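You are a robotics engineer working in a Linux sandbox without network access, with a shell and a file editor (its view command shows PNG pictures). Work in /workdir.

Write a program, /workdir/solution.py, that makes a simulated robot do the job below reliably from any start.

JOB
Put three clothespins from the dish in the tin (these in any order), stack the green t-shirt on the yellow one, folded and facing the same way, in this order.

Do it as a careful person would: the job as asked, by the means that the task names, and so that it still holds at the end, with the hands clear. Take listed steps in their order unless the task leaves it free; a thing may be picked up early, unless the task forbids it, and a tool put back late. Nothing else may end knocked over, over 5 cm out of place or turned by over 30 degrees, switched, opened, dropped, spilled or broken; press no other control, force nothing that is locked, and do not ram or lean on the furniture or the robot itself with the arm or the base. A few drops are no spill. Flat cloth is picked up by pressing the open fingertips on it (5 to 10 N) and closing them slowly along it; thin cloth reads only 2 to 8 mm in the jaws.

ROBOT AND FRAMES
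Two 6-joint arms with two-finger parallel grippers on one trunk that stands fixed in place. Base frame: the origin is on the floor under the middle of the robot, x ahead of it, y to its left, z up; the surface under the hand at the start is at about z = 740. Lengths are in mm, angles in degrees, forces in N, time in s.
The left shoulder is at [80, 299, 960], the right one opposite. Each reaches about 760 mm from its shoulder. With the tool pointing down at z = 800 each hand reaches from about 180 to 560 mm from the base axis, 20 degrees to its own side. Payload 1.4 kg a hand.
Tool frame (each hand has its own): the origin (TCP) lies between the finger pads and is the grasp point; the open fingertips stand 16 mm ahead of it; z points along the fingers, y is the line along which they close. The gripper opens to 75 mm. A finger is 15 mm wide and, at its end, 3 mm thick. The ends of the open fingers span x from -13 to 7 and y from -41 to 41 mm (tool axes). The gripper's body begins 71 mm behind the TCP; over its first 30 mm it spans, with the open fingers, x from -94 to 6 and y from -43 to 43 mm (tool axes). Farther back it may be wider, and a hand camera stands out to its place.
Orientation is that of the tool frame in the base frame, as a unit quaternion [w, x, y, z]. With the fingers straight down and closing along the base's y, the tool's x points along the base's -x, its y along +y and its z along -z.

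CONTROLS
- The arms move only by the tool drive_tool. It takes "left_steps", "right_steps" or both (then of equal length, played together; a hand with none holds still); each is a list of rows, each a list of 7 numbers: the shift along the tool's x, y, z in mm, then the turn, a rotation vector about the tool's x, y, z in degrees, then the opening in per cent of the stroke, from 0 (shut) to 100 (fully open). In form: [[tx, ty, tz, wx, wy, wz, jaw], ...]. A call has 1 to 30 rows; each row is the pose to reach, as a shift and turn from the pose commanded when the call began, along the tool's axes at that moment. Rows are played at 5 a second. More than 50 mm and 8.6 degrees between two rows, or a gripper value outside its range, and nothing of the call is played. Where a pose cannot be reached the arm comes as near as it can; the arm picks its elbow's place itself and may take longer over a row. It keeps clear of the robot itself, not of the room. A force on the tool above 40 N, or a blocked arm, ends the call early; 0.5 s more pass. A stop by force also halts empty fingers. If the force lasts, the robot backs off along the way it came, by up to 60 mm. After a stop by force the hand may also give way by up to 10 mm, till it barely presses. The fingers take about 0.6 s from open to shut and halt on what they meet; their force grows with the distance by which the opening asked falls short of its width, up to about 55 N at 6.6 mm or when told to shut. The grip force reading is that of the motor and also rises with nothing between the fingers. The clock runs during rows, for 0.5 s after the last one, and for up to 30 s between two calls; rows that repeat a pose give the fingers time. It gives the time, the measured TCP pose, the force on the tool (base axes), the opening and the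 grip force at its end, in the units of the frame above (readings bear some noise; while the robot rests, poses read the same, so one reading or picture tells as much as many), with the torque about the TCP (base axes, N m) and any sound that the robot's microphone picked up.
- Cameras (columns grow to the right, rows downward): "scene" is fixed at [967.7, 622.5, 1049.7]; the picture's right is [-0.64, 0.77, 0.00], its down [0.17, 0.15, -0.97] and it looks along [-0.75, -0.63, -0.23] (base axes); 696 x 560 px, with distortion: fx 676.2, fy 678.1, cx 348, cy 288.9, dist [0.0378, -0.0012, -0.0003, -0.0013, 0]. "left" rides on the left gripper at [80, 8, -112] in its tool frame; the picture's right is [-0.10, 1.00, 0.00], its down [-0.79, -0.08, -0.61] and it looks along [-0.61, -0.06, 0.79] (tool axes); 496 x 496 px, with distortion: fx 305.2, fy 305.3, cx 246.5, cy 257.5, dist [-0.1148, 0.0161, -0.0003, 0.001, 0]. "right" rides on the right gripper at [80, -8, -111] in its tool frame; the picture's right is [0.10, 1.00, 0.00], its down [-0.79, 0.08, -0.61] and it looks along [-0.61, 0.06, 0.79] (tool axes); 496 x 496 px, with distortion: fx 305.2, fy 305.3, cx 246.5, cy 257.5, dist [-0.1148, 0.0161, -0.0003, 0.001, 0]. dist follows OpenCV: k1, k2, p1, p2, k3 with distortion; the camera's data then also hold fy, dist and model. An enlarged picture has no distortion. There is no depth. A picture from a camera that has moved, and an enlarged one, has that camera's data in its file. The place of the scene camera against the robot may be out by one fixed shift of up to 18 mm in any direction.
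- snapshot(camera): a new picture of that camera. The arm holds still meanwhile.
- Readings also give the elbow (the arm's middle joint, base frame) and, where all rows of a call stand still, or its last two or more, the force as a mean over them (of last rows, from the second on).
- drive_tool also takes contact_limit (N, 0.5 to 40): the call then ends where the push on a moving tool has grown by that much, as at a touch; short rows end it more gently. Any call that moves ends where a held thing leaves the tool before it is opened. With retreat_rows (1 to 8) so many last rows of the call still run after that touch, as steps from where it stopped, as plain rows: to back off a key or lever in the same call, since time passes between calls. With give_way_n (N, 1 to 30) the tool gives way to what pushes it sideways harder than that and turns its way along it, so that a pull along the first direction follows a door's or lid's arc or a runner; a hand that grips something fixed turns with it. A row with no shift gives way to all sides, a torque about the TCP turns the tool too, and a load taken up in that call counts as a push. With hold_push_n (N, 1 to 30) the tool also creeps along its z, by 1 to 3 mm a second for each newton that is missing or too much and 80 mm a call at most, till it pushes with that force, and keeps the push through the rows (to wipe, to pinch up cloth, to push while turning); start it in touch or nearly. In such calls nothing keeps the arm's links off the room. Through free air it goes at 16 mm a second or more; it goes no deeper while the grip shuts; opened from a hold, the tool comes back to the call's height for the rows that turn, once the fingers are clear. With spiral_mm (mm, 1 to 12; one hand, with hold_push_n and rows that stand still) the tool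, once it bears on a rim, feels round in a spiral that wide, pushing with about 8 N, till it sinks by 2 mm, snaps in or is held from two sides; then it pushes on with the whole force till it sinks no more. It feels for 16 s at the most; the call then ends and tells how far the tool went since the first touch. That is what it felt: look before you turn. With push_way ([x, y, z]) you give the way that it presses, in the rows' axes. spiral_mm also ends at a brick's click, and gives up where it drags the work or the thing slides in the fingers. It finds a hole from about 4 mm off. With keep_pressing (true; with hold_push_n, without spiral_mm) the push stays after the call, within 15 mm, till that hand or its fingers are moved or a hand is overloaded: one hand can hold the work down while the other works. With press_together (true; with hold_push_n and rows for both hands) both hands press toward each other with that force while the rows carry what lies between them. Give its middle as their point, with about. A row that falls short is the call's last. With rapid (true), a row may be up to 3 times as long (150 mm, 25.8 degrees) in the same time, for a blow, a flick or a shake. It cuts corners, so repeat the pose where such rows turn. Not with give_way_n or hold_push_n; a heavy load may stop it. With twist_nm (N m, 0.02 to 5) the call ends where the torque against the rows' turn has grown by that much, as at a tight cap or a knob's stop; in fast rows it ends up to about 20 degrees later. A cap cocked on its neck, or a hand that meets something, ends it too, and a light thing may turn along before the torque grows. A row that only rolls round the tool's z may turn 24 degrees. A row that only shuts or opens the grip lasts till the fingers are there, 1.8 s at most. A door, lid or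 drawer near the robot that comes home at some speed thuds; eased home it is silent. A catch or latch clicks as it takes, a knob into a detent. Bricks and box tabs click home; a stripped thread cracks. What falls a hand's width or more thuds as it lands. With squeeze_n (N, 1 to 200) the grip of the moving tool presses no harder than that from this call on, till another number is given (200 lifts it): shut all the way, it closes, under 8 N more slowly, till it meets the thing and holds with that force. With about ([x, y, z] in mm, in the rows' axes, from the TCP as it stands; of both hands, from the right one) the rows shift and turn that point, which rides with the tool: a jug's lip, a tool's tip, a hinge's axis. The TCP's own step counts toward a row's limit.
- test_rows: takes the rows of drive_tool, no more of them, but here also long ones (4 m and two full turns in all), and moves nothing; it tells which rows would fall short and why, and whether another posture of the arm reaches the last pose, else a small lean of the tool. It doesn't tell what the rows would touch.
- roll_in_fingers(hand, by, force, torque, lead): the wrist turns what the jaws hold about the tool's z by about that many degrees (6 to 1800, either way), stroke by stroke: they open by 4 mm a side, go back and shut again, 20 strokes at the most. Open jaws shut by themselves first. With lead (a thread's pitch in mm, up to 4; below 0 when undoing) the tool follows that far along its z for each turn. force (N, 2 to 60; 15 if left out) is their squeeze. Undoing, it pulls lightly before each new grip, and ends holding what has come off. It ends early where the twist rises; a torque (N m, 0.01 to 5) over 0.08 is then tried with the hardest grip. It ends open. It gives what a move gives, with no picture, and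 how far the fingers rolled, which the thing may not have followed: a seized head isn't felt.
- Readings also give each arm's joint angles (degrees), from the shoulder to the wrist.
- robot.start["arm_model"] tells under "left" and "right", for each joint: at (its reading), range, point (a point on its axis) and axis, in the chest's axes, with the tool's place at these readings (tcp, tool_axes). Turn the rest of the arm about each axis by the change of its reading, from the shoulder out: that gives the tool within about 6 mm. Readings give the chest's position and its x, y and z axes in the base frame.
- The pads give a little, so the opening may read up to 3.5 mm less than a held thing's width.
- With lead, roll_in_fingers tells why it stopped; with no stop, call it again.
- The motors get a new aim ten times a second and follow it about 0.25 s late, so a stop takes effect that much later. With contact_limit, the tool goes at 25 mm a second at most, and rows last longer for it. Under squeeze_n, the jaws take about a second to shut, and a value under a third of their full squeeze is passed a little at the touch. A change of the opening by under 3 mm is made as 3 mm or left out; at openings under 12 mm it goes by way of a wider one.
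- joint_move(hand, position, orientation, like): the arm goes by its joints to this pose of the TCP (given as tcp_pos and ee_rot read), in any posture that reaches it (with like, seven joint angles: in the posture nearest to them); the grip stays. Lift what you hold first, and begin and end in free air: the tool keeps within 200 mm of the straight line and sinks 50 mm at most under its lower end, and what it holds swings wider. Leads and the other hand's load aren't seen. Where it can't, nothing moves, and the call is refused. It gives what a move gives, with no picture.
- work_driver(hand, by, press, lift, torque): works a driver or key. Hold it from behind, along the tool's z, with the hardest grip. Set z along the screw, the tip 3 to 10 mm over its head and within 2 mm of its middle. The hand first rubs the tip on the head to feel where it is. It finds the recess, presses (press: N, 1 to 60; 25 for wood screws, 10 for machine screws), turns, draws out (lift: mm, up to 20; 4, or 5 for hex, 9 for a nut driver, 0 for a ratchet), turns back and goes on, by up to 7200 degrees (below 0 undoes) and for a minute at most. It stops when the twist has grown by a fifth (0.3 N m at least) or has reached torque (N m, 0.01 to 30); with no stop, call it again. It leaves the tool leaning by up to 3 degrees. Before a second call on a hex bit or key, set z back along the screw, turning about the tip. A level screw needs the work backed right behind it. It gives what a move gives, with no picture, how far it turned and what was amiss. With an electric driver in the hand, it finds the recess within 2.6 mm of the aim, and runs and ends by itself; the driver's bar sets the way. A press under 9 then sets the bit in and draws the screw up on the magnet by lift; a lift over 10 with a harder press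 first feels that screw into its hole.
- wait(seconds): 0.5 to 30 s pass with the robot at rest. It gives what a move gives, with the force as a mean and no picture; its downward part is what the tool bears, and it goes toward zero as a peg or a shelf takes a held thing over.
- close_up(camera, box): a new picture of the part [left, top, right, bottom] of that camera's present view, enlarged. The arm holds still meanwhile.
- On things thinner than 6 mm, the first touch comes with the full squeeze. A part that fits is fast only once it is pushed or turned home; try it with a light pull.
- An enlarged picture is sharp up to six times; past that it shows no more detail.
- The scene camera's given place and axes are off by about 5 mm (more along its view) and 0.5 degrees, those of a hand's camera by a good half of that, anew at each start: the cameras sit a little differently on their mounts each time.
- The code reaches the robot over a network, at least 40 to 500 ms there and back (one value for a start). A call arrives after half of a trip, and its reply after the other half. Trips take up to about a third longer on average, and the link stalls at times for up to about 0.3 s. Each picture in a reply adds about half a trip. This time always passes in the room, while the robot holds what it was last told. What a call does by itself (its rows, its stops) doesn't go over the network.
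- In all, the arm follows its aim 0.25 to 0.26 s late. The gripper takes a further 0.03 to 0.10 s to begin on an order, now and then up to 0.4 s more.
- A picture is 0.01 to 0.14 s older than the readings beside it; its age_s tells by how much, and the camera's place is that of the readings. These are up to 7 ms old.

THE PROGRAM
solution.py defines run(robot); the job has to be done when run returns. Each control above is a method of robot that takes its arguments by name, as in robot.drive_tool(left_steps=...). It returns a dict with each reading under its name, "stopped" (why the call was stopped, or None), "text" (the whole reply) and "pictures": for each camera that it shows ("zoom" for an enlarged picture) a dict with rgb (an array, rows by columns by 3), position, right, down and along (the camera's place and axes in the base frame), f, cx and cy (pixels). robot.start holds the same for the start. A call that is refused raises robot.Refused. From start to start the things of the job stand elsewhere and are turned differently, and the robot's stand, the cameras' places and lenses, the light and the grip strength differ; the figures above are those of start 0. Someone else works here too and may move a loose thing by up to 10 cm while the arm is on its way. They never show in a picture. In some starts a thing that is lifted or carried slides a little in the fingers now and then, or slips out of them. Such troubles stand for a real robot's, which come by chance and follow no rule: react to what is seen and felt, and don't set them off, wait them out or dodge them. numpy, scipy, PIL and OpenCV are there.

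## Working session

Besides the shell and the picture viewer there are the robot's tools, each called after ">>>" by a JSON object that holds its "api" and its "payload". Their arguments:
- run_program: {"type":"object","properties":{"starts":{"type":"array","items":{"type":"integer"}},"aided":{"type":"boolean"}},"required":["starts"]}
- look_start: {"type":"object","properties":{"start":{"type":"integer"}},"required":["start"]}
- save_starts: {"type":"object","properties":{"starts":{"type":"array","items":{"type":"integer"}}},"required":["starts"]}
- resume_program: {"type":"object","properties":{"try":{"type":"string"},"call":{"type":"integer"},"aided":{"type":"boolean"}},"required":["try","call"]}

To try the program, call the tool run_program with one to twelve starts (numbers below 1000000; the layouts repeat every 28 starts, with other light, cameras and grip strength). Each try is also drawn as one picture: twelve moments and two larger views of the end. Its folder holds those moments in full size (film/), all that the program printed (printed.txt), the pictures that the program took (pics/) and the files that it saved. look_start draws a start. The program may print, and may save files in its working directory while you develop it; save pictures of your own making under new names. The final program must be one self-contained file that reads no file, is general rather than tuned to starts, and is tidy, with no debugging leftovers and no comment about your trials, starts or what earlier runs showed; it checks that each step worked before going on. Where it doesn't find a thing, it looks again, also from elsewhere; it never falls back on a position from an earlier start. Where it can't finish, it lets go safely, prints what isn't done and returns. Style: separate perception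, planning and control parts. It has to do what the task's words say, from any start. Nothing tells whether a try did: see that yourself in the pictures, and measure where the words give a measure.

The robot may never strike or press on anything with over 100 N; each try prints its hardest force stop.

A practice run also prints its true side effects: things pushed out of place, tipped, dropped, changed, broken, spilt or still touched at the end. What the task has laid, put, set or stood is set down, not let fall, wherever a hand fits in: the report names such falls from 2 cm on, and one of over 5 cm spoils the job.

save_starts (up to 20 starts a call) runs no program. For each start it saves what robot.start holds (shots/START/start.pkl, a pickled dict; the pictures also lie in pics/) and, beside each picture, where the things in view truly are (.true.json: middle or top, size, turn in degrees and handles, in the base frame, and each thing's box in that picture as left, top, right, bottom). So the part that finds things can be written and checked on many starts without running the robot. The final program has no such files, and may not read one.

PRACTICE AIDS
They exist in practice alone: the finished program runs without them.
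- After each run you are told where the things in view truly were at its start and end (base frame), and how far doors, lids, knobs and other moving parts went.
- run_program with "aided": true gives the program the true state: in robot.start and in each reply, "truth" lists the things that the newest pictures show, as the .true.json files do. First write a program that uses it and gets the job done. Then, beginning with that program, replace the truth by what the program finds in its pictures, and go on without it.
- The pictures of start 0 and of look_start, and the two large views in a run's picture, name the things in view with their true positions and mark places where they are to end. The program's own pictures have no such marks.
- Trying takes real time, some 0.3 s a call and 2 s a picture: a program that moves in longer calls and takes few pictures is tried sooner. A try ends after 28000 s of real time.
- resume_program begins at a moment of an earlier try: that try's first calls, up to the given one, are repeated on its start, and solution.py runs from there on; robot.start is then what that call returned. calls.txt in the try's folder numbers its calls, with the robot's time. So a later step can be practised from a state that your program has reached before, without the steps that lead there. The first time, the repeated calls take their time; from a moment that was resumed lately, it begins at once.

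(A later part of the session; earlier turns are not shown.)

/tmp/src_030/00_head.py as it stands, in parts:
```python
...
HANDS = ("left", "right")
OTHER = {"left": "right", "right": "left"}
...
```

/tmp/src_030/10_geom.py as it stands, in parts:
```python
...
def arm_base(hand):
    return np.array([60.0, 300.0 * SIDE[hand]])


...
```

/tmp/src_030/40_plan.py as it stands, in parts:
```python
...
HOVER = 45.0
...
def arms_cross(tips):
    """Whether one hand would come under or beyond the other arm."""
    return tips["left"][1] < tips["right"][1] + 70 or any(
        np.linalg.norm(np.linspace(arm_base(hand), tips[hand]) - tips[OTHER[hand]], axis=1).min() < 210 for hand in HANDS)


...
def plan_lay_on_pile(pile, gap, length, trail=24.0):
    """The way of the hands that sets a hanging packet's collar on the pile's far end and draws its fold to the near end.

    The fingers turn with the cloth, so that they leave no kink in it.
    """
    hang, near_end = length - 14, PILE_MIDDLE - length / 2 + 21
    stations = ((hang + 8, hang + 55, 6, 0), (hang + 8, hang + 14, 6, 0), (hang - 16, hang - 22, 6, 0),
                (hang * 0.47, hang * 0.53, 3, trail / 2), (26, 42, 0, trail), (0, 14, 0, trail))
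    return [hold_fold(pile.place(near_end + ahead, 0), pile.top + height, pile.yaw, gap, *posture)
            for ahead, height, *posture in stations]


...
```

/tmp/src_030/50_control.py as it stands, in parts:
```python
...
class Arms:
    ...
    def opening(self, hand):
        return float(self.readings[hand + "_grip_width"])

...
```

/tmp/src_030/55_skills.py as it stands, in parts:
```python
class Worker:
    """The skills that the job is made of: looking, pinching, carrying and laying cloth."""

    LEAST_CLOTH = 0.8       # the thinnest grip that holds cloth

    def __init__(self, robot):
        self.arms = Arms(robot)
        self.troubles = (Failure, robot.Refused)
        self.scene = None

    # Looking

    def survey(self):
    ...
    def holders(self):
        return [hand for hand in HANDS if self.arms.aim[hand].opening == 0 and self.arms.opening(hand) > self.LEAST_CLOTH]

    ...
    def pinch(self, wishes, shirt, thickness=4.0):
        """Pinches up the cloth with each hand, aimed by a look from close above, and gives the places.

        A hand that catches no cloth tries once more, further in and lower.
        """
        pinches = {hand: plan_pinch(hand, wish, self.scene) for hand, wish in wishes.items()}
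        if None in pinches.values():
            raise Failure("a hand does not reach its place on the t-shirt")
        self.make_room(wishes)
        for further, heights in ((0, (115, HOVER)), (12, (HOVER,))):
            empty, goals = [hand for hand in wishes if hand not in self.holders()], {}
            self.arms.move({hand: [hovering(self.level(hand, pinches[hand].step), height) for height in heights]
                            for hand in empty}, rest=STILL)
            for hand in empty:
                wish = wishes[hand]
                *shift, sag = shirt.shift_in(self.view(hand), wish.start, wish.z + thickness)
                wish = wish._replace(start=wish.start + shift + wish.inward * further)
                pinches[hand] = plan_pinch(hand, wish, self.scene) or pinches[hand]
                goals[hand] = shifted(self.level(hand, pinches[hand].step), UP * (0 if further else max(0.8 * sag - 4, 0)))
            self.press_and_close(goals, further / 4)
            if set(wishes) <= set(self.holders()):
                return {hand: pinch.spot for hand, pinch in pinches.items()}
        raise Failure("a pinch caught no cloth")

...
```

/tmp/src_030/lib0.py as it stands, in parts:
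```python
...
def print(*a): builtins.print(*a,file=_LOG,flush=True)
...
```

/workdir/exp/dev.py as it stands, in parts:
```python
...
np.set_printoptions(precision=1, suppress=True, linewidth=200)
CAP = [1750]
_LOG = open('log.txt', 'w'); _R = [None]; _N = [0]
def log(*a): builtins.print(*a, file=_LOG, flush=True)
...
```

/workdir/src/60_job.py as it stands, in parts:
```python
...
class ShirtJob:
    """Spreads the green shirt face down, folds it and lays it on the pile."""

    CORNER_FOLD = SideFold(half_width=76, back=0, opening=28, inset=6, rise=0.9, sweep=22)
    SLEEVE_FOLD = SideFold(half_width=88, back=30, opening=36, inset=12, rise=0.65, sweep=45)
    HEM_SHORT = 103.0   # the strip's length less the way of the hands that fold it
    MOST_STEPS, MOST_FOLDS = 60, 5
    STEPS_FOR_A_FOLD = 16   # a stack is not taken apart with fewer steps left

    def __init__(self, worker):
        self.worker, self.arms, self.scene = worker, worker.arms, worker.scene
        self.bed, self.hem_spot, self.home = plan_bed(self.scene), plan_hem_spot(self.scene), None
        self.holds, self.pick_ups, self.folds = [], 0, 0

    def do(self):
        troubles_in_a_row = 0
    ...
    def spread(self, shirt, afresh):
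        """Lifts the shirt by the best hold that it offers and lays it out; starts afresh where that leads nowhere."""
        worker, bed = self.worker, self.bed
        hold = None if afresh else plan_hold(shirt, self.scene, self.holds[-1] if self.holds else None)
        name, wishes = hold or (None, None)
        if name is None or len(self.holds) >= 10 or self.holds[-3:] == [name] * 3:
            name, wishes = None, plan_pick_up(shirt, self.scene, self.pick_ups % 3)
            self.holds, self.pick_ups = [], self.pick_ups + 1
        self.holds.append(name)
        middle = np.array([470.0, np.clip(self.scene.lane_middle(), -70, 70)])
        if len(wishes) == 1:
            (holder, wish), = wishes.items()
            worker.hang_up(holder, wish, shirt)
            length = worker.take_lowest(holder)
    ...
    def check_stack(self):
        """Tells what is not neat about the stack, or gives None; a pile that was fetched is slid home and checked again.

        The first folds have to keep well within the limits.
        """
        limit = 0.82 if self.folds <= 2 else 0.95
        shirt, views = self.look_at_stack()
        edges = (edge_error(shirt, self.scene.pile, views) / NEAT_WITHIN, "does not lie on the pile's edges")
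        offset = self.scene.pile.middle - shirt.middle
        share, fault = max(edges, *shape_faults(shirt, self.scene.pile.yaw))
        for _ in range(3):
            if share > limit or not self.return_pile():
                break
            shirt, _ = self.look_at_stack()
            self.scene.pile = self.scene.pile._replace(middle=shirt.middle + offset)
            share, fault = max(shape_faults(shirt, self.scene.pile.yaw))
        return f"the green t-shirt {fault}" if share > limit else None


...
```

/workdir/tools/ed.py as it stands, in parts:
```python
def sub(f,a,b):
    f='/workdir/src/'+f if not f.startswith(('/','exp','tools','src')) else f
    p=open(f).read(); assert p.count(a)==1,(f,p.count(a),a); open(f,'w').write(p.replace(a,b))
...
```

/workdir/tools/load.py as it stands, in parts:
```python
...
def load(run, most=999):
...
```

View /workdir/v/q.png

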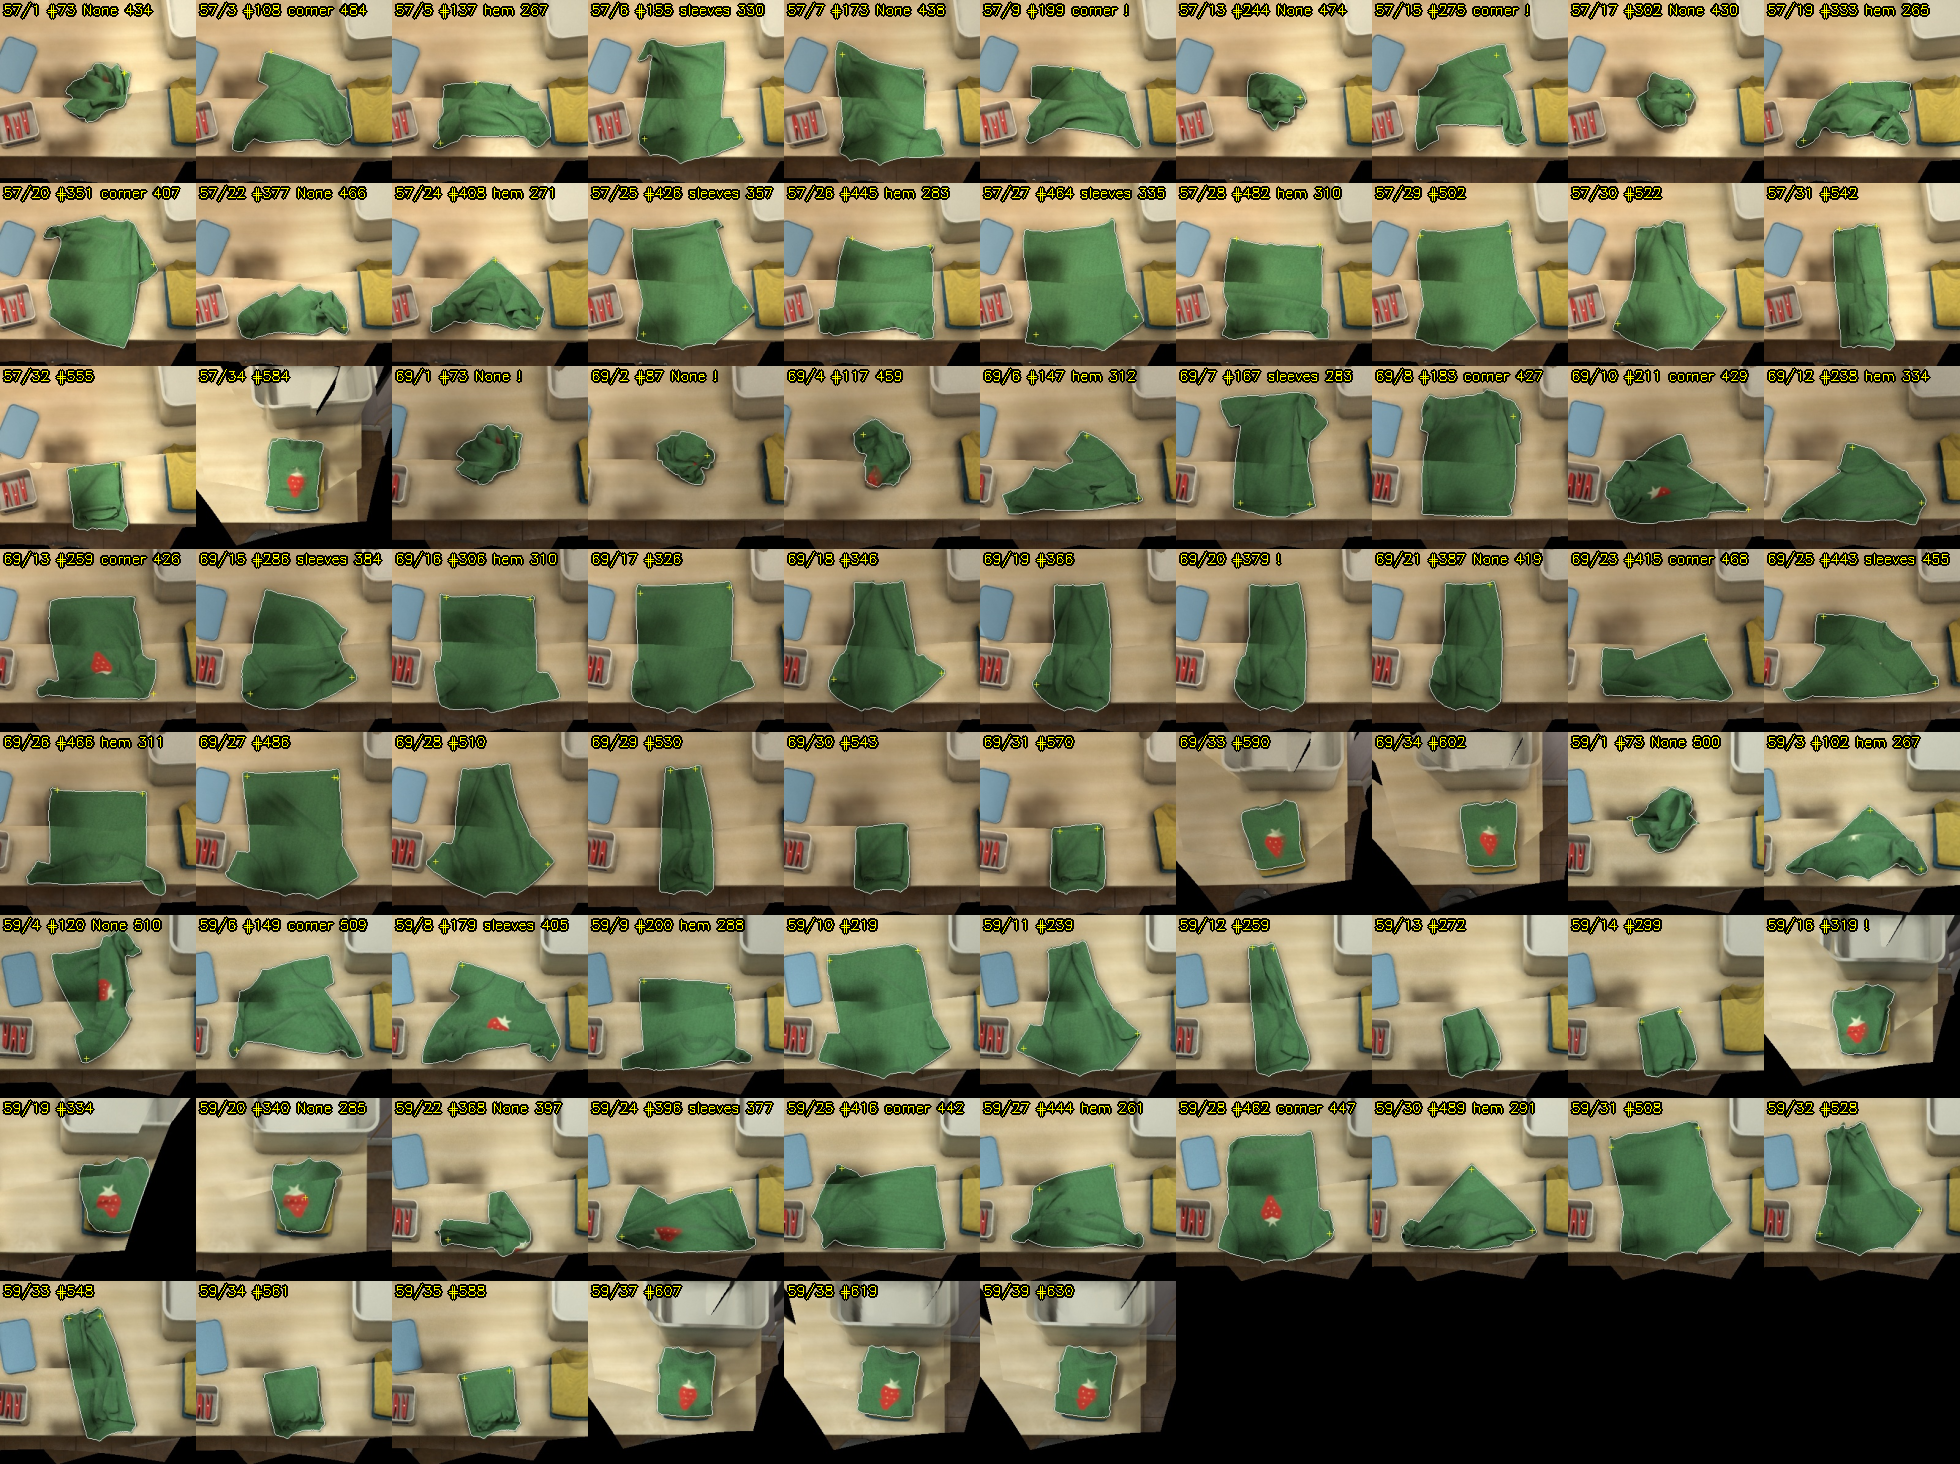

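View /workdir/v/f.png

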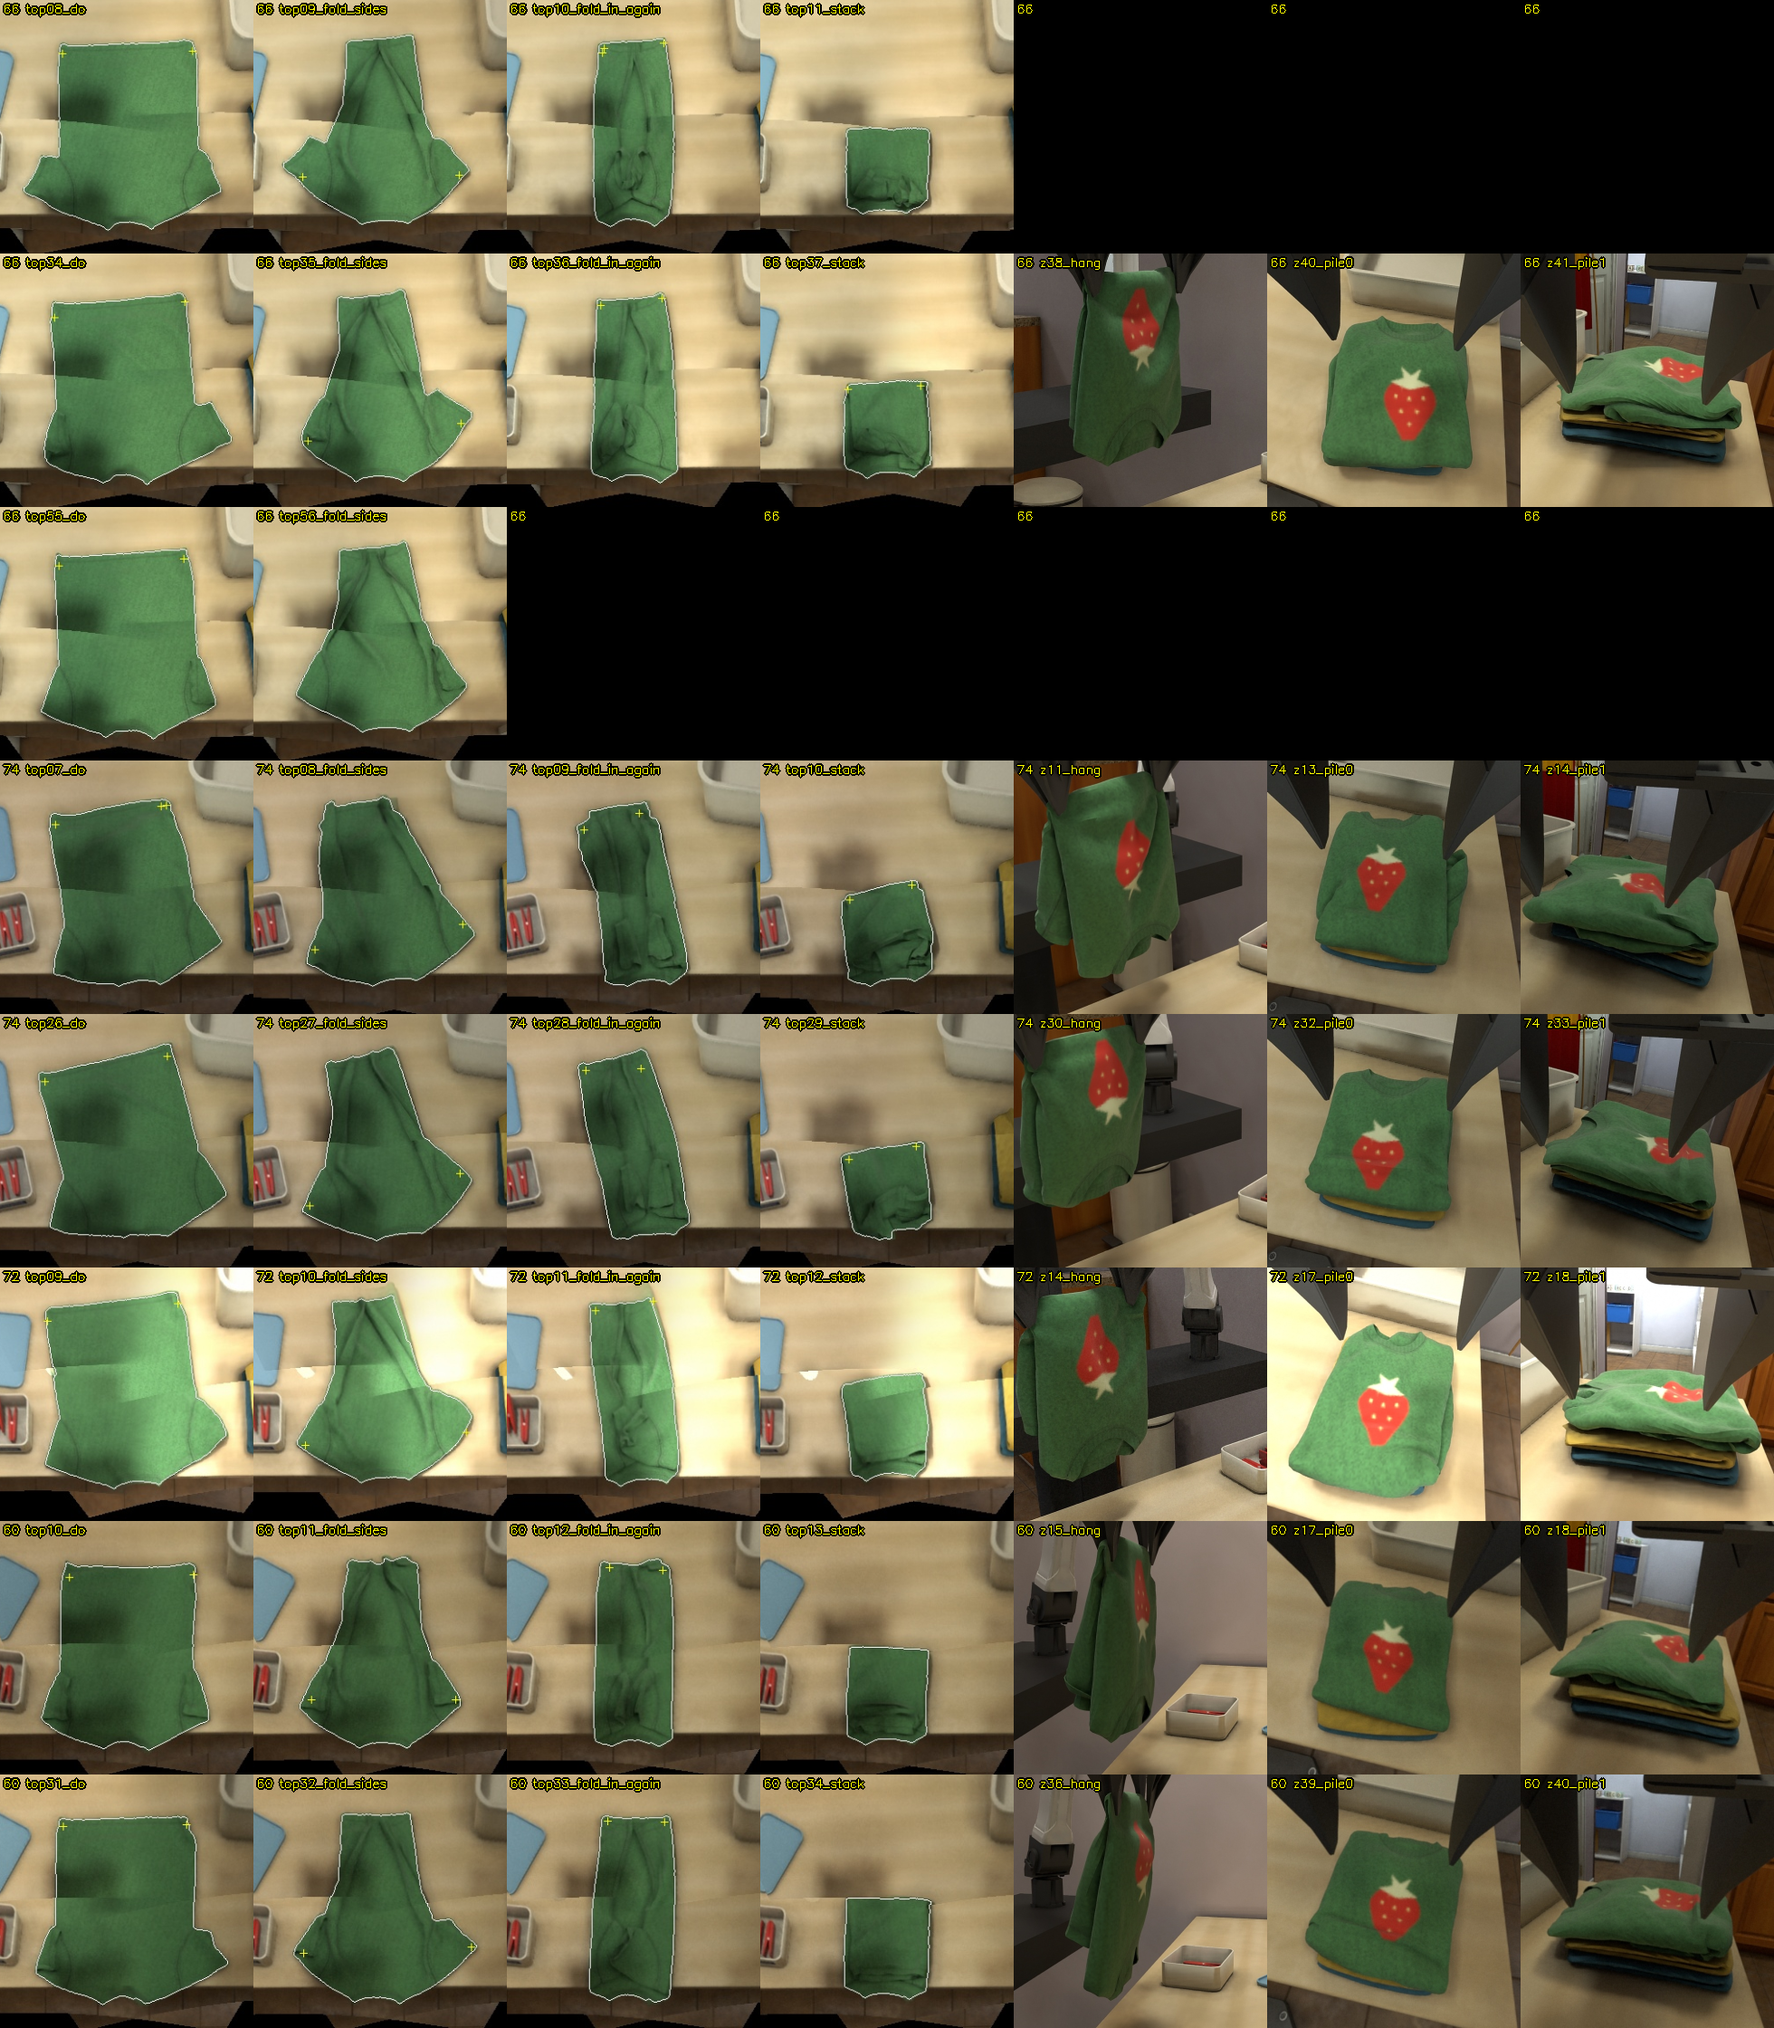

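```bash
cd /workdir; grep -h "^PRINT" runs/030_start*/log.txt runs/029_start*/log.txt | cut -c1-120 | sort | uniq -c | sort -rn; for s in 57 69 50; do echo == $s; grep -B7 "^PRINT Trying" runs/030_start$s/log.txt | grep -vE "^(FLAT|FIT|HOLD|LOOK)" | cut -c1-120 | head -24; done
```

```text
      9 PRINT Trying again: the t-shirt does not lie as it should.
      6 PRINT Folding again: the green t-shirt is not square.
      5 PRINT Folding again: the green t-shirt is not folded to the pile's size.
      3 PRINT Trying again: the t-shirt slipped out of a hand.
      2 PRINT Trying again: the t-shirt's lowest corner was not caught.
      2 PRINT Trying again: the hand holds no clothespin.
      2 PRINT Trying again: a move was stopped: left hand out of reach, approached as far as the arm can.
      2 PRINT Folding again: the green t-shirt does not show its collar in the middle.
      2 PRINT Could not set down: a move was stopped: left hand out of reach, approached as far as the arm can.
      1 PRINT Trying again: the t-shirt's sides are not folded in.
      1 PRINT Trying again: the t-shirt is not folded to size.
      1 PRINT Trying again: a pinch caught no cloth.
      1 PRINT Trying again: a move was stopped: stopped in row 7 (right hand): the held thing left the tool; the commanded pose 
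      1 PRINT Trying again: a move was stopped: stopped in row 6 (left hand): the held thing left the tool; the commanded pose i
      1 PRINT Trying again: a move was stopped: stopped in row 18 (right hand): the held thing left the tool; the commanded pose
      1 PRINT Trying again: a move was stopped: stopped in row 1 (right hand): the held thing left the tool; the commanded pose 
      1 PRINT Trying again: a hand does not reach its place on the t-shirt.
      1 PRINT The left hand is not clear: a move was stopped: stopped in row 2 (left hand): the arm was blocked (arm near the ot
      1 PRINT Folding again: the green t-shirt is not smooth.
== 57
#226 t=373.2 real=1717 spread/take_lowest r7 L [302. -90. 982.] w75.1 F1 
#228 t=376.1 real=1732 spread/take_lowest r11 L [410.  26. 980.] w75.1 F1 
#230 t=378.2 real=1743 spread/take_lowest r7 L [347.  -9. 978.] w75.1 F2 
CORNER [469.  -49.9 982.5] holder [ 449.6 -117.6 1418.5] None
#232 t=380.9 real=1757 spread/take_lowest r8 L [478. -58. 987.] w75.1 F3 
#233 t=382.4 real=1766 take_lowest/shut r5 L [481. -60. 986.] w0.0 F4 
#234 t=383.8 real=1773 spread/take_lowest r4 L [396.   1. 962.] w74.3 F4 
PRINT Trying again: the t-shirt's lowest corner was not caught.
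--
#286 t=476.8 real=2245 spread/take_lowest r11 R [ 391. -119.  989.] w74.5 F2 
#288 t=478.9 real=2255 spread/take_lowest r7 R [333. -73. 990.] w74.5 F1 
CORNER [512.2  25.2 958.5] holder [ 449.7   22.  1417.5] None
#290 t=481.8 real=2272 spread/take_lowest r10 R [516.  28. 960.] w74.5 F2 
#291 t=483.4 real=2282 take_lowest/shut r5 R [517.  28. 959.] w7.6 F4 
LENGTH 463
#292 t=486.3 real=2307 do/spread r11 L [ 471.  116. 1266.] w3.6 F5 R [ 474. -212. 1272.] w0.5 F5 
PRINT Trying again: the t-shirt slipped out of a hand.
== 69
#74 t=136.9 real=206 pinch/make_room r8 L [299. 385. 999.] w74.8 F2 
#75 t=139.4 real=208 hang_up/pinch r9 R [ 539. -118.  837.] w40.4 F3 
HOVER right [ 546.8 -116.9] [ 2.  8. 10.]
PINCH right [ 549.5 -109.2] 14 0.0
#77 t=141.4 real=213 pinch/press_and_close r4 R [ 546. -110.  762.] w40.2 F11 
#78 t=143.3 real=238 press_and_close/shut r6 R [ 545. -109.  769.] w1.2 F2 
#79 t=147.7 real=347 spread/hang_up r18 R [ 448.  -98. 1275.] w0.4 F4 
PRINT Trying again: the t-shirt slipped out of a hand.
--
CORNER [ 464.1 -124.5  929. ] holder [ 451.1  -97.3 1365. ] None
#103 t=190.8 real=774 spread/take_lowest r9 L [ 467. -127.  931.] w72.9 F4 
#104 t=193.1 real=795 take_lowest/shut r5 L [ 468. -130.  930.] w3.3 F1 
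LENGTH 437
#105 t=196.3 real=858 do/spread r11 L [ 470.  134. 1268.] w3.3 F5 R [ 469. -191. 1269.] w1.8 F3 
#106 t=197.2 real=869 spread/stretch r1 L [ 471.  176. 1269.] w3.3 F6 R [ 468. -234. 1270.] w1.8 F5 
#107 t=198.7 real=889 spread/stretch r1 L [ 470.  187. 1265.] w3.3 F1 R [ 468. -248. 1271.] w0.0 F1 stopped in row 1 (ri
PRINT Trying again: a move was stopped: stopped in row 1 (right hand): the held thing left the tool; the commanded pose 
--
#370 t=674.4 real=3014 pinch/press_and_close r4 L [333. 158. 758.] w35.4 F9 
#371 t=676.8 real=3027 press_and_close/shut r6 L [333. 157. 768.] w2.4 F3 
#372 t=679.0 real=3038 fold_in/fold_over r7 L [338.  89. 774.] w2.4 F5 
#373 t=681.4 real=3051 fold_over/let_go r8 L [333.  66. 945.] w24.4 F2 
#374 t=683.9 real=3055 fold_in_again/look_at_shirt r9 L [ 289.  103. 1060.] w75.0 F1 R [ 289. -164. 1059.] w75.0 F3 
#377 t=686.9 real=3059 fold_in_again/look_at_shirt r7 L [ 483.  102. 1051.] w75.0 F5 R [ 480. -168. 1048.] w75.0 F2 
== 50
#74 t=128.8 real=200 pinch/make_room r8 L [ 300.  384. 1000.] w75.1 F4 
#75 t=131.3 real=204 hang_up/pinch r9 R [ 535. -123.  837.] w40.0 F2 
HOVER right [ 546.8 -118.9] [0. 8. 6.]
PINCH right [ 547.6 -111. ] 14 0.0
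#77 t=133.1 real=210 pinch/press_and_close r4 R [ 543. -113.  761.] w40.0 F15 
#78 t=134.9 real=231 press_and_close/shut r6 R [ 543. -111.  767.] w1.4 F7 
#79 t=139.2 real=323 spread/hang_up r18 R [ 450. -101. 1277.] w0.0 F1 stopped in row 18 (right hand): the held thing lef
PRINT Trying again: a move was stopped: stopped in row 18 (right hand): the held thing left the tool; the commanded pose
```

```bash
cd /workdir; cat > /tmp/slip.py <<'E'
import re,glob,collections,numpy as np
rows=[]
for R in sorted(glob.glob('runs/02[5-9]_start*')+glob.glob('runs/030_start*')):
    try: L=open(R+'/log.txt').read().split('\n')
    except: continue
    cur={}; kind=None
    for l in L:
        if l.startswith('#'):
            tag=l.split()[3]
            ws={h:float(w) for h,w in re.findall(r'([LR]) \[[^\]]*\] w([\d.]+)',l)}
            if tag.endswith('/pinch') : kind=tag.split('/')[0]
            if tag.endswith('/shut'):
                for h,w in ws.items():
                    if h in cur: rows.append(cur[h])
                    cur[h]=[kind if 'press' in tag else 'air',w,w<0.8 and 'miss' or 'ok',R]
            elif 'let_go' in tag or 'put_down' in tag:
                rows+=cur.values(); cur={}
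            else:
                for h,w in ws.items():
                    if h in cur and w<0.8 and cur[h][2]=='ok': cur[h][2]='slip'
T=collections.defaultdict(lambda:collections.Counter())
for k,w,r,R in rows:
    b=np.digitize(w,[0.8,1.6,2.1,2.6,3.5,5]); T[k][(b,r)]+=1
for k,c in T.items():
    print(k.ljust(16),'miss',c[(0,'miss')],' | '.join(f"{n}: {c[(b,'slip')]}/{c[(b,'slip')]+c[(b,'ok')]}" for b,n in zip(range(1,7),['.8','1.6','2.1','2.6','3.5','5+'])))
E
python3 /tmp/slip.py
```

```text
hang_up          miss 10 .8: 3/5 | 1.6: 1/10 | 2.1: 0/23 | 2.6: 1/70 | 3.5: 0/97 | 5+: 0/24
air              miss 14 .8: 0/0 | 1.6: 0/8 | 2.1: 0/48 | 2.6: 0/62 | 3.5: 0/51 | 5+: 2/55
spread           miss 13 .8: 0/2 | 1.6: 0/17 | 2.1: 0/63 | 2.6: 0/207 | 3.5: 0/208 | 5+: 0/27
fold_in          miss 9 .8: 0/0 | 1.6: 1/15 | 2.1: 0/81 | 2.6: 0/111 | 3.5: 0/46 | 5+: 0/8
fold_hem         miss 1 .8: 0/2 | 1.6: 0/8 | 2.1: 0/11 | 2.6: 0/53 | 3.5: 0/34 | 5+: 0/6
turn_onto_pile   miss 0 .8: 0/0 | 1.6: 0/0 | 2.1: 0/1 | 2.6: 0/2 | 3.5: 0/11 | 5+: 0/94
```

```bash
cd /workdir; for r in 030_start60 030_start59 030_start49 030_start64 030_start72 030_start69 $(grep -l "Folding again" runs/029_start*/log.txt | cut -d/ -f2); do echo "== $r"; grep -E "^FIT \(203|push_pile|^LOOK.*check_stack|Folding" runs/$r/log.txt | awk '/push_pile/{n++; if(n%3==2){sub(/.*R /,"push "); sub(/w.*F/,"F"); printf "%s; ",$0}; next} /^FIT/{sub(/FIT \(203.0, 178.0\)/,"PILE"); printf "%s; ",$0; next} /^LOOK/{sub(/.*middle/,"green"); sub(/emblem.*/,""); printf "%s; ",$0; next} {printf "REFOLD\n"}' | sed 's/  */ /g'; echo; done
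```

```text
== 030_start60
PILE [ 428. -448.] 2.5 1.11; PILE [ 428. -448.] 0.75 1.28; push [ 423. -438. 762.] F2 ; PILE [ 426. -338.] 2.5 1.33; green [ 428.5 -337. ] ; REFOLD
push [ 422. -349. 763.] F2 ; PILE [ 418. -450.] 0.75 1.23; push [ 414. -450. 762.] F4 ; PILE [ 410. -350.] 2.5 1.35; green [ 412.6 -349.6] ; push [ 423. -348. 762.] F3 ; green [ 417.5 -453. ] ; 
== 030_start59
PILE [ 434. -390.] 0.0 0.86; PILE [ 438. -386.] -0.75 1.08; push [ 433. -411. 763.] F3 ; PILE [ 436. -310.] 0.0 1.16; green [ 439.3 -305.5] ; REFOLD
push [ 439. -286. 764.] F2 ; PILE [ 434. -368.] -4.0 1.03; push [ 423. -412. 763.] F4 ; PILE [ 438. -310.] -2.5 1.19; green [ 443.6 -306.9] ; push [ 444. -285. 763.] F4 ; green [ 444.3 -362.3] ; push [ 443. -287. 764.] F3 ; green [ 443.8 -365.3] ; 
== 030_start49
PILE [ 426. -380.] 0.0 1.77; PILE [ 432. -380.] -0.75 1.5; push [ 427. -436. 763.] F3 ; PILE [ 432. -340.] 2.5 1.49; green [ 440.2 -339.9] ; push [ 427. -282. 763.] F5 ; green [ 441.7 -387.2] ; 
== 030_start64
PILE [ 420. -400.] 0.0 1.43; PILE [ 422. -400.] 0.0 1.5; push [ 418. -442. 764.] F3 ; PILE [ 420. -348.] 3.25 1.47; green [ 427.4 -344.4] ; push [ 416. -302. 764.] F3 ; green [ 429.8 -399.7] ; 
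== 030_start72
PILE [ 434. -466.] 4.0 0.76; PILE [ 432. -472.] 0.75 0.75; push [ 427. -437. 763.] F4 ; PILE [ 428. -346.] 4.75 0.82; green [ 422.6 -358.2] ; push [ 423. -373. 763.] F2 ; green [ 435.8 -492. ] ; 
== 030_start69
PILE [ 436. -400.] 4.75 1.3; PILE [ 438. -402.] 5.5 1.32; push [ 446. -436. 766.] F4 ; PILE [ 432. -336.] 7.25 1.33; green [ 439.5 -325.1] ; push [ 426. -305. 765.] F2 ; green [ 445.7 -405.5] ; 
== 029_start28
PILE [ 440. -392.] 8.75 1.65; PILE [ 442. -392.] 8.75 1.39; push [ 454. -455. 764.] F4 ; PILE [ 438. -358.] 10.5 1.4; green [ 443.3 -359.4] ; push [ 422. -295. 763.] F2 ; green [ 450.2 -397.5] ; REFOLD
PILE [ 444. -396.] 9.5 1.4; push [ 458. -455. 763.] F4 ; PILE [ 440. -358.] 12.0 1.41; green [ 443.7 -367. ] ; push [ 419. -295. 763.] F2 ; green [ 450.6 -402.8] ; 
== 029_start29
PILE [ 424. -356.] 4.75 1.56; PILE [ 424. -350.] 4.75 1.27; green [ 436.2 -339.8] ; REFOLD
PILE [ 424. -346.] 6.5 1.28; green [ 428.4 -334.1] ; REFOLD

== 029_start31
PILE [ 436. -382.] 0.0 0.81; PILE [ 442. -382.] 0.75 0.92; push [ 434. -419. 763.] F2 ; PILE [ 438. -310.] 2.25 1.0; green [ 448.8 -315.2] ; REFOLD
push [ 432. -286. 762.] F4 ; 
== 029_start32
PILE [ 426. -440.] 1.5 0.99; PILE [ 432. -446.] 0.75 1.04; push [ 427. -432. 763.] F2 ; PILE [ 430. -328.] 3.25 1.11; green [ 441.7 -328.1] ; push [ 424. -347. 763.] F3 ; green [ 454.9 -449.4] ; REFOLD
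PILE [ 434. -444.] 2.25 1.12; push [ 432. -445. 762.] F4 ; PILE [ 428. -340.] 4.0 1.5; green [ 440.3 -339.1] ; push [ 424. -346. 763.] F3 ; green [ 455.9 -444.6] ; REFOLD

== 029_start38
PILE [ 436. -312.] 10.5 2.16; PILE [ 438. -310.] 9.5 1.39; green [ 441.9 -311.9] ; REFOLD
PILE [ 438. -310.] 10.25 1.38; green [ 436. -309.3] ; REFOLD
PILE [ 438. -310.] 10.25 1.37; 
== 029_start43
PILE [ 438. -498.] 6.5 0.99; PILE [ 438. -490.] 4.75 1.22; push [ 441. -436. 763.] F4 ; PILE [ 428. -336.] 8.0 1.29; green [ 431.4 -326.4] ; push [ 424. -395. 763.] F2 ; green [ 444.3 -475.6] ; REFOLD
PILE [ 440. -484.] 5.5 1.29; push [ 443. -440. 762.] F4 ; PILE [ 432. -340.] 7.25 1.3; green [ 439.5 -335.8] ; push [ 426. -395. 762.] F2 ; green [ 453.9 -481.3] ; 
== 029_start44
PILE [ 428. -452.] 4.75 1.01; PILE [ 426. -450.] 2.5 1.05; push [ 424. -446. 764.] F4 ; PILE [ 426. -344.] 4.0 1.39; green [ 430.4 -352.8] ; REFOLD
push [ 417. -352. 764.] F2 ; 
```

```bash
cd /workdir; python3 - <<'E'
exec(open('tools/ed.py').read())
sub('src/55_skills.py','''    LEAST_CLOTH = 0.8       # the thinnest grip that holds cloth
''','''    LEAST_CLOTH, FIRM_CLOTH = 0.8, 1.6      # the thinnest grip that holds cloth, and that holds it well
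''')
sub('src/55_skills.py','A hand that catches no cloth tries once more','A hand that catches too little cloth tries once more')
sub('src/55_skills.py','''        for further, heights in ((0, (115, HOVER)), (12, (HOVER,))):
            empty, goals = [hand for hand in wishes if hand not in self.holders()], {}
''','''        empty = list(wishes)
        for further, heights, enough in ((0, (115, HOVER), self.FIRM_CLOTH), (12, (HOVER,), self.LEAST_CLOTH)):
            goals = {}
''')
sub('src/55_skills.py','''            if set(wishes) <= set(self.holders()):
                return {hand: pinch.spot''','''            empty = [hand for hand in empty if hand not in self.holders() or self.arms.opening(hand) < enough]
            if not empty and set(wishes) <= set(self.holders()):
                return {hand: pinch.spot''')
sub('src/40_plan.py','.min() < 210 for hand in HANDS)','.min() < 232 for hand in HANDS)')
sub('src/60_job.py','if name is None or len(self.holds) >= 10 or','if name is None or len(self.holds) >= 10 and name != "hem" or')
sub('src/40_plan.py','''    The fingers turn with the cloth, so that they leave no kink in it.
''','''    The fingers turn with the cloth, so that they leave no kink in it; the stretched left arm lags, and so it leads a little.
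''')
sub('src/40_plan.py','pile.top + height, pile.yaw, gap, *posture)','pile.top + height, pile.yaw + 2, gap, *posture)')
sub('src/60_job.py','''    MOST_STEPS, MOST_FOLDS = 60, 5
    STEPS_FOR_A_FOLD = 16 ''','''    MOST_STEPS, MOST_FOLDS = 75, 5
    STEPS_FOR_A_FOLD = 28 ''')
sub('src/60_job.py','limit = 0.82 if self.folds <= 2 else 0.95','limit = 0.68 + 0.06 * self.folds')
sub('exp/dev.py','CAP = [1750]','CAP = [2300]')
E
cat tools/dry.py | head -30; sed -n '/^def plan_hold/,/^def plan_pick/p' src/40_plan.py >/dev/null
cat > /tmp/cross.py <<'E'
exec(open('/workdir/tools/load.py').read())
import re
for R in sorted(glob.glob('/workdir/runs/030_start*')+glob.glob('/workdir/runs/029_start*')):
    P={}
    for l in open(R+'/log.txt'):
        if l.startswith('HOLD'): name=l.split()[1]; P={}
        if l.startswith('LOOK'): name=None
        if l.startswith('HOVER') and name:
            P.setdefault(l.split()[1],np.array(re.search(r'\[([^\]]*)\]',l).group(1).split(),float))
            if len(P)==2:
                d=min(np.linalg.norm(np.linspace(arm_base(h),P[h])-P[OTHER[h]],axis=1).min() for h in HANDS)
                if d<245: print(R[-11:],name,round(d),P)
                name=None
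E
python3 /tmp/cross.py
```

```text
"""kinematic dry run of the whole job on the saved layouts, with scripted perception"""
__name__='x'; exec(open('/workdir/tools/scenes.py').read())
import traceback
exec(open("/workdir/tools/armpts.py").read())
st=pickle.load(open('/workdir/shots/1/start.pkl','rb'))
class Fake:
    class Refused(Exception): pass
    def __init__(s):
        s.start=st; s.r=dict(st); s.t=0; s.limit=470; s.w=18; s.P={h:(np.array(st[h+'_tcp_pos'],float),Rotation.from_quat(np.roll(st[h+'_ee_rot'],-1)).as_matrix()) for h in HANDS}
    def drive_tool(s,**kw):
        r=dict(s.r); n=len(kw.get('left_steps') or kw['right_steps']); track={h:[s.P[h]]*n for h in HANDS}
        who='/'.join([f.name for f in traceback.extract_stack() if f.name not in('move','_play','drive_tool','carry','carry_abreast','carry_both')][-2:])
        for h in HANDS:
            rows=kw.get(h+'_steps')
            if rows is None: continue
            assert 1<=len(rows)<=30 and len(rows)==n; p,R=s.P[h]; a,B=np.zeros(3),np.eye(3); track[h]=[]
            for w in rows:
                b,C=np.array(w[:3]),twist(w[3:6]); k=3 if kw.get('rapid') else 1
                assert np.linalg.norm(b-a)<=50*k and np.linalg.norm(twist_between(B,C))<=8.6*k,who; a,B=b,C
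                if not reachable(h,p+R@a,R@B,-1): print('  edge',who,h,p+R@a,joint_angles(h,p+R@a,R@B))
                track[h].append((p+R@a,R@B))
            s.P[h]=(p+R@a,R@B); r[h+'_ee_rot']=list(np.roll(Rotation.from_matrix(R@B).as_quat(),1)); r[h+'_grip_width']=max(s.w,w[6]*.75)
        best=999; hit=set()
        gaps=[np.linalg.norm(arm_points('left',Step(*L,0))[:,None]-arm_points('right',Step(*Rr,0)),axis=-1).min() for L,Rr in zip(track['left'],track['right']) if joint_angles('left',*L) is not None and joint_angles('right',*Rr) is not None]
        if min(gaps)<160: print('  arms',who,round(min(gaps)))
        for L,Rr in zip(track['left'],track['right']):
            A,B=hand_points(Step(*L,40)),hand_points(Step(*Rr,40)); best=min(best,np.linalg.norm(A[::3,None]-B[::3],axis=-1).min())
            for P in (A,B):
                for b in s.scene.obstacles():
                    if np.any((b.distance(P)==0)&(P[:,2]<b.top)): hit.add(int(b.size[0]))
029_start28 hem 225 {'left': array([305.5,  97. ]), 'right': array([490.1, -57.4])}
029_start29 hem 216 {'left': array([564.5,   7.9]), 'right': array([ 484.8, -192.9])}
029_start31 hem 232 {'right': array([ 369.2, -250.9]), 'left': array([522.5, -76.1])}
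029_start31 hem 208 {'left': array([638.9,  88.8]), 'right': array([ 656.7, -118.7])}
029_start31 hem 209 {'right': array([ 334., -250.]), 'left': array([ 515. , -134.5])}
029_start31 hem 193 {'right': array([ 309.5, -217. ]), 'left': array([ 510.5, -143.9])}
029_start31 hem 195 {'right': array([ 321.2, -258.9]), 'left': array([ 504.9, -168.8])}
029_start38 hem 224 {'left': array([321.5, 163. ]), 'right': array([520.5,  29.9])}
029_start38 hem 221 {'left': array([312., 168.]), 'right': array([491. ,  26.5])}
029_start38 hem 194 {'left': array([300.1, 280.5]), 'right': array([504.5, 221.9])}
029_start38 hem 220 {'left': array([297.5, 287. ]), 'right': array([513. , 196.5])}
029_start43 hem 239 {'left': array([310.3,  49.7]), 'right': array([ 518., -128.])}
029_start44 hem 229 {'left': array([331.5,  75. ]), 'right': array([ 492.2, -103.2])}
029_start44 hem 241 {'left': array([307.2,  74.9]), 'right': array([520.5, -94.1])}
029_start44 hem 198 {'right': array([ 327.5, -271. ]), 'left': array([ 504.1, -169.4])}
030_start50 hem 239 {'left': array([315.3, 182.7]), 'right': array([504.1,  24.6])}
030_start50 hem 240 {'right': array([ 313.5, -219. ]), 'left': array([496., -58.])}
030_start57 hem 207 {'left': array([303.5,  97. ]), 'right': array([497. , -25.5])}
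030_start57 hem 234 {'left': array([311.2, 104.9]), 'right': array([495. , -61.5])}
030_start57 hem 231 {'right': array([ 327.5, -223. ]), 'left': array([518.2, -81.2])}
030_start60 hem 238 {'right': array([ 348.1, -276.5]), 'left': array([506., -98.])}
030_start60 hem 239 {'right': array([ 327.5, -211. ]), 'left': array([488.1, -33.4])}
030_start66 hem 242 {'right': array([ 313.5, -179. ]), 'left': array([526.1, -33.4])}
030_start66 hem 236 {'right': array([ 361.5, -187. ]), 'left': array([508.5,  -2.1])}
030_start69 sleeves 242 {'left': array([327.2, 114.9]), 'right': array([ 327.2, -126.9])}
030_start74 hem 238 {'left': array([564.8, 180.9]), 'right': array([552.9, -56.8])}
```

```bash
cd /workdir; sed -i 's/.min() < 232 for hand in HANDS)/.min() < 220 for hand in HANDS)/' src/40_plan.py; sed -n 30,75p tools/dry.py | cut -c1-220
```

```text
                    if np.any((b.distance(P)==0)&(P[:,2]<b.top)): hit.add(int(b.size[0]))
        if best<35: print('  near',who,round(best))
        if hit and not any(k in who for k in('do/mv','push','turn_onto')): print('  hit',who,hit)
        for h in HANDS: r[h+'_tcp_pos']=list(s.P[h][0])
        g=r['left_tcp_pos'][1]-r['right_tcp_pos'][1]
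        if 'stretch' in who and g>s.limit: r['left_tcp_pos'][1]-=g-s.limit
        s.t+=n/5+.8; r['time_s']=round(s.t,1); r['stopped']=None; s.r=r; return r
def poly(pts,emblem=False):
    m=cv2.fillPoly(np.zeros(GRID.shape[:2],np.uint8),[np.round(grid_cells(np.array(pts,float))).astype(np.int32)],1)>0
    return Silhouette(m,m&emblem,m&False)
class V:
    def __init__(s,h): s.hand=h
Worker.view=lambda s,h:V(h)
def vf(s,h,*a): s.arms.move({h:[looking(h,*a)]},rest=1); return V(h)
Worker.view_from=vf
def main(s):
    global find_pins,find_container,covered_in_tin,lowest_height,lowest_corner,find_slab,find_shirt
    global find_neck; find_neck=lambda *a:0; f=Fake(); w=Worker(f); sc=w.scene=f.scene=scene_of(s); y=sc.lane_middle(); bed=plan_bed(sc)
    for pair in FIRST_VIEWPOINTS+MORE_VIEWPOINTS: w.arms.move({h:[looking(h,*p)] for h,p in zip(HANDS,pair)})
    pins=[PIN._replace(middle=sc.dish.place(k*52,0),yaw=sc.dish.yaw+90) for k in(-1,0,1)]
    find_slab=lambda *a:None; find_pins=lambda v:list(pins); ShirtJob.check_stack=lambda j:(j.views_of_pile(),None)[1]; find_container=lambda *a:sc.tin; covered_in_tin=lambda *a:np.zeros((210*(3-len(pins)),2))
    om=PinJob.move
    def mv(j,p): om(j,p); pins.pop(0)
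    PinJob.move=mv; PinJob(w).do(); PinJob.move=om; t1=f.t; f.w=4
    L=iter([500]*9); cur=[0]
    def lowest_height(v,h): cur[0]=cur[0] or next(L); return h[2]-cur[0]
    def lowest_corner(v,h,z,d): c=cur[0]; cur[0]=0; f.limit=c-20; return h-[0,0,c-20]
    R=lambda a,b,c:[bed.place(*q) for q in((a,c),(b,c),(b,-c),(a,-c))]
    e=min(480,sc.lane()[1]-sc.lane()[0]-60)/2+20
    e=min(e,235); diag=lambda g:poly([(310,bed.place(85,0)[1]+e),(310,bed.place(85,0)[1]-e),bed.place(390,60*g)])
    fl=lambda yaw,e=False:poly(Flat(np.array([500.,np.clip(y,-60,60)])-heading(yaw)*212,yaw).outline(),e)
    heap=poly([(490,y)+95*heading(a) for a in range(0,360,30)])
    U=poly([bed.place(*q) for q in((70,200),(110,152),(350,146),(350,-146),(110,-152),(70,-200))])
    strip=poly([bed.place(*q) for q in((0,92),(200,92),(425,78),(425,-78),(200,-92),(0,-92))]); hs=plan_hem_spot(sc)
    U=poly([hs+q for q in((-260,200),(-220,152),(0,146),(0,-146),(-220,-152),(-260,-200))]); F=poly(bed.outline())
    seq=[(heap,470),(diag(1),470),(diag(-1),430),(fl(90,True),480),(poly(bed.outline(),True),470),(fl(-90,True),480),(diag(-1),400),(U,290),(F,0),(F,0),(strip,0),(poly(R(0,225,88)),0),(poly(R(0,225,88)),0)]
    Silhouette.shift_in=lambda *a:np.zeros(3)
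    def look(s,z=0):
        for x,height,lean in((290,1060,8),(480,1050,22)): s.arms.move({h:[looking(h,(x,y+SIDE[h]*135,height),lean,0)] for h in HANDS})
        sil,f.limit=seq.pop(0); return sil
    Worker.look_at_shirt=look
    find_slab=lambda *a:sc.pile; find_shirt=lambda *a:poly(sc.pile.corners(),True)
    op2=Worker.pinch
    def pinch(s,W,*a):
        P={h:plan_pinch(h,q,sc) for h,q in W.items()}
        if any(p is None or p.cost>110 for p in P.values()): print('  pinch',sys._getframe(1).f_code.co_name,j.holds,{h:p and (p.spot,p.cost) for h,p in P.items()})
```

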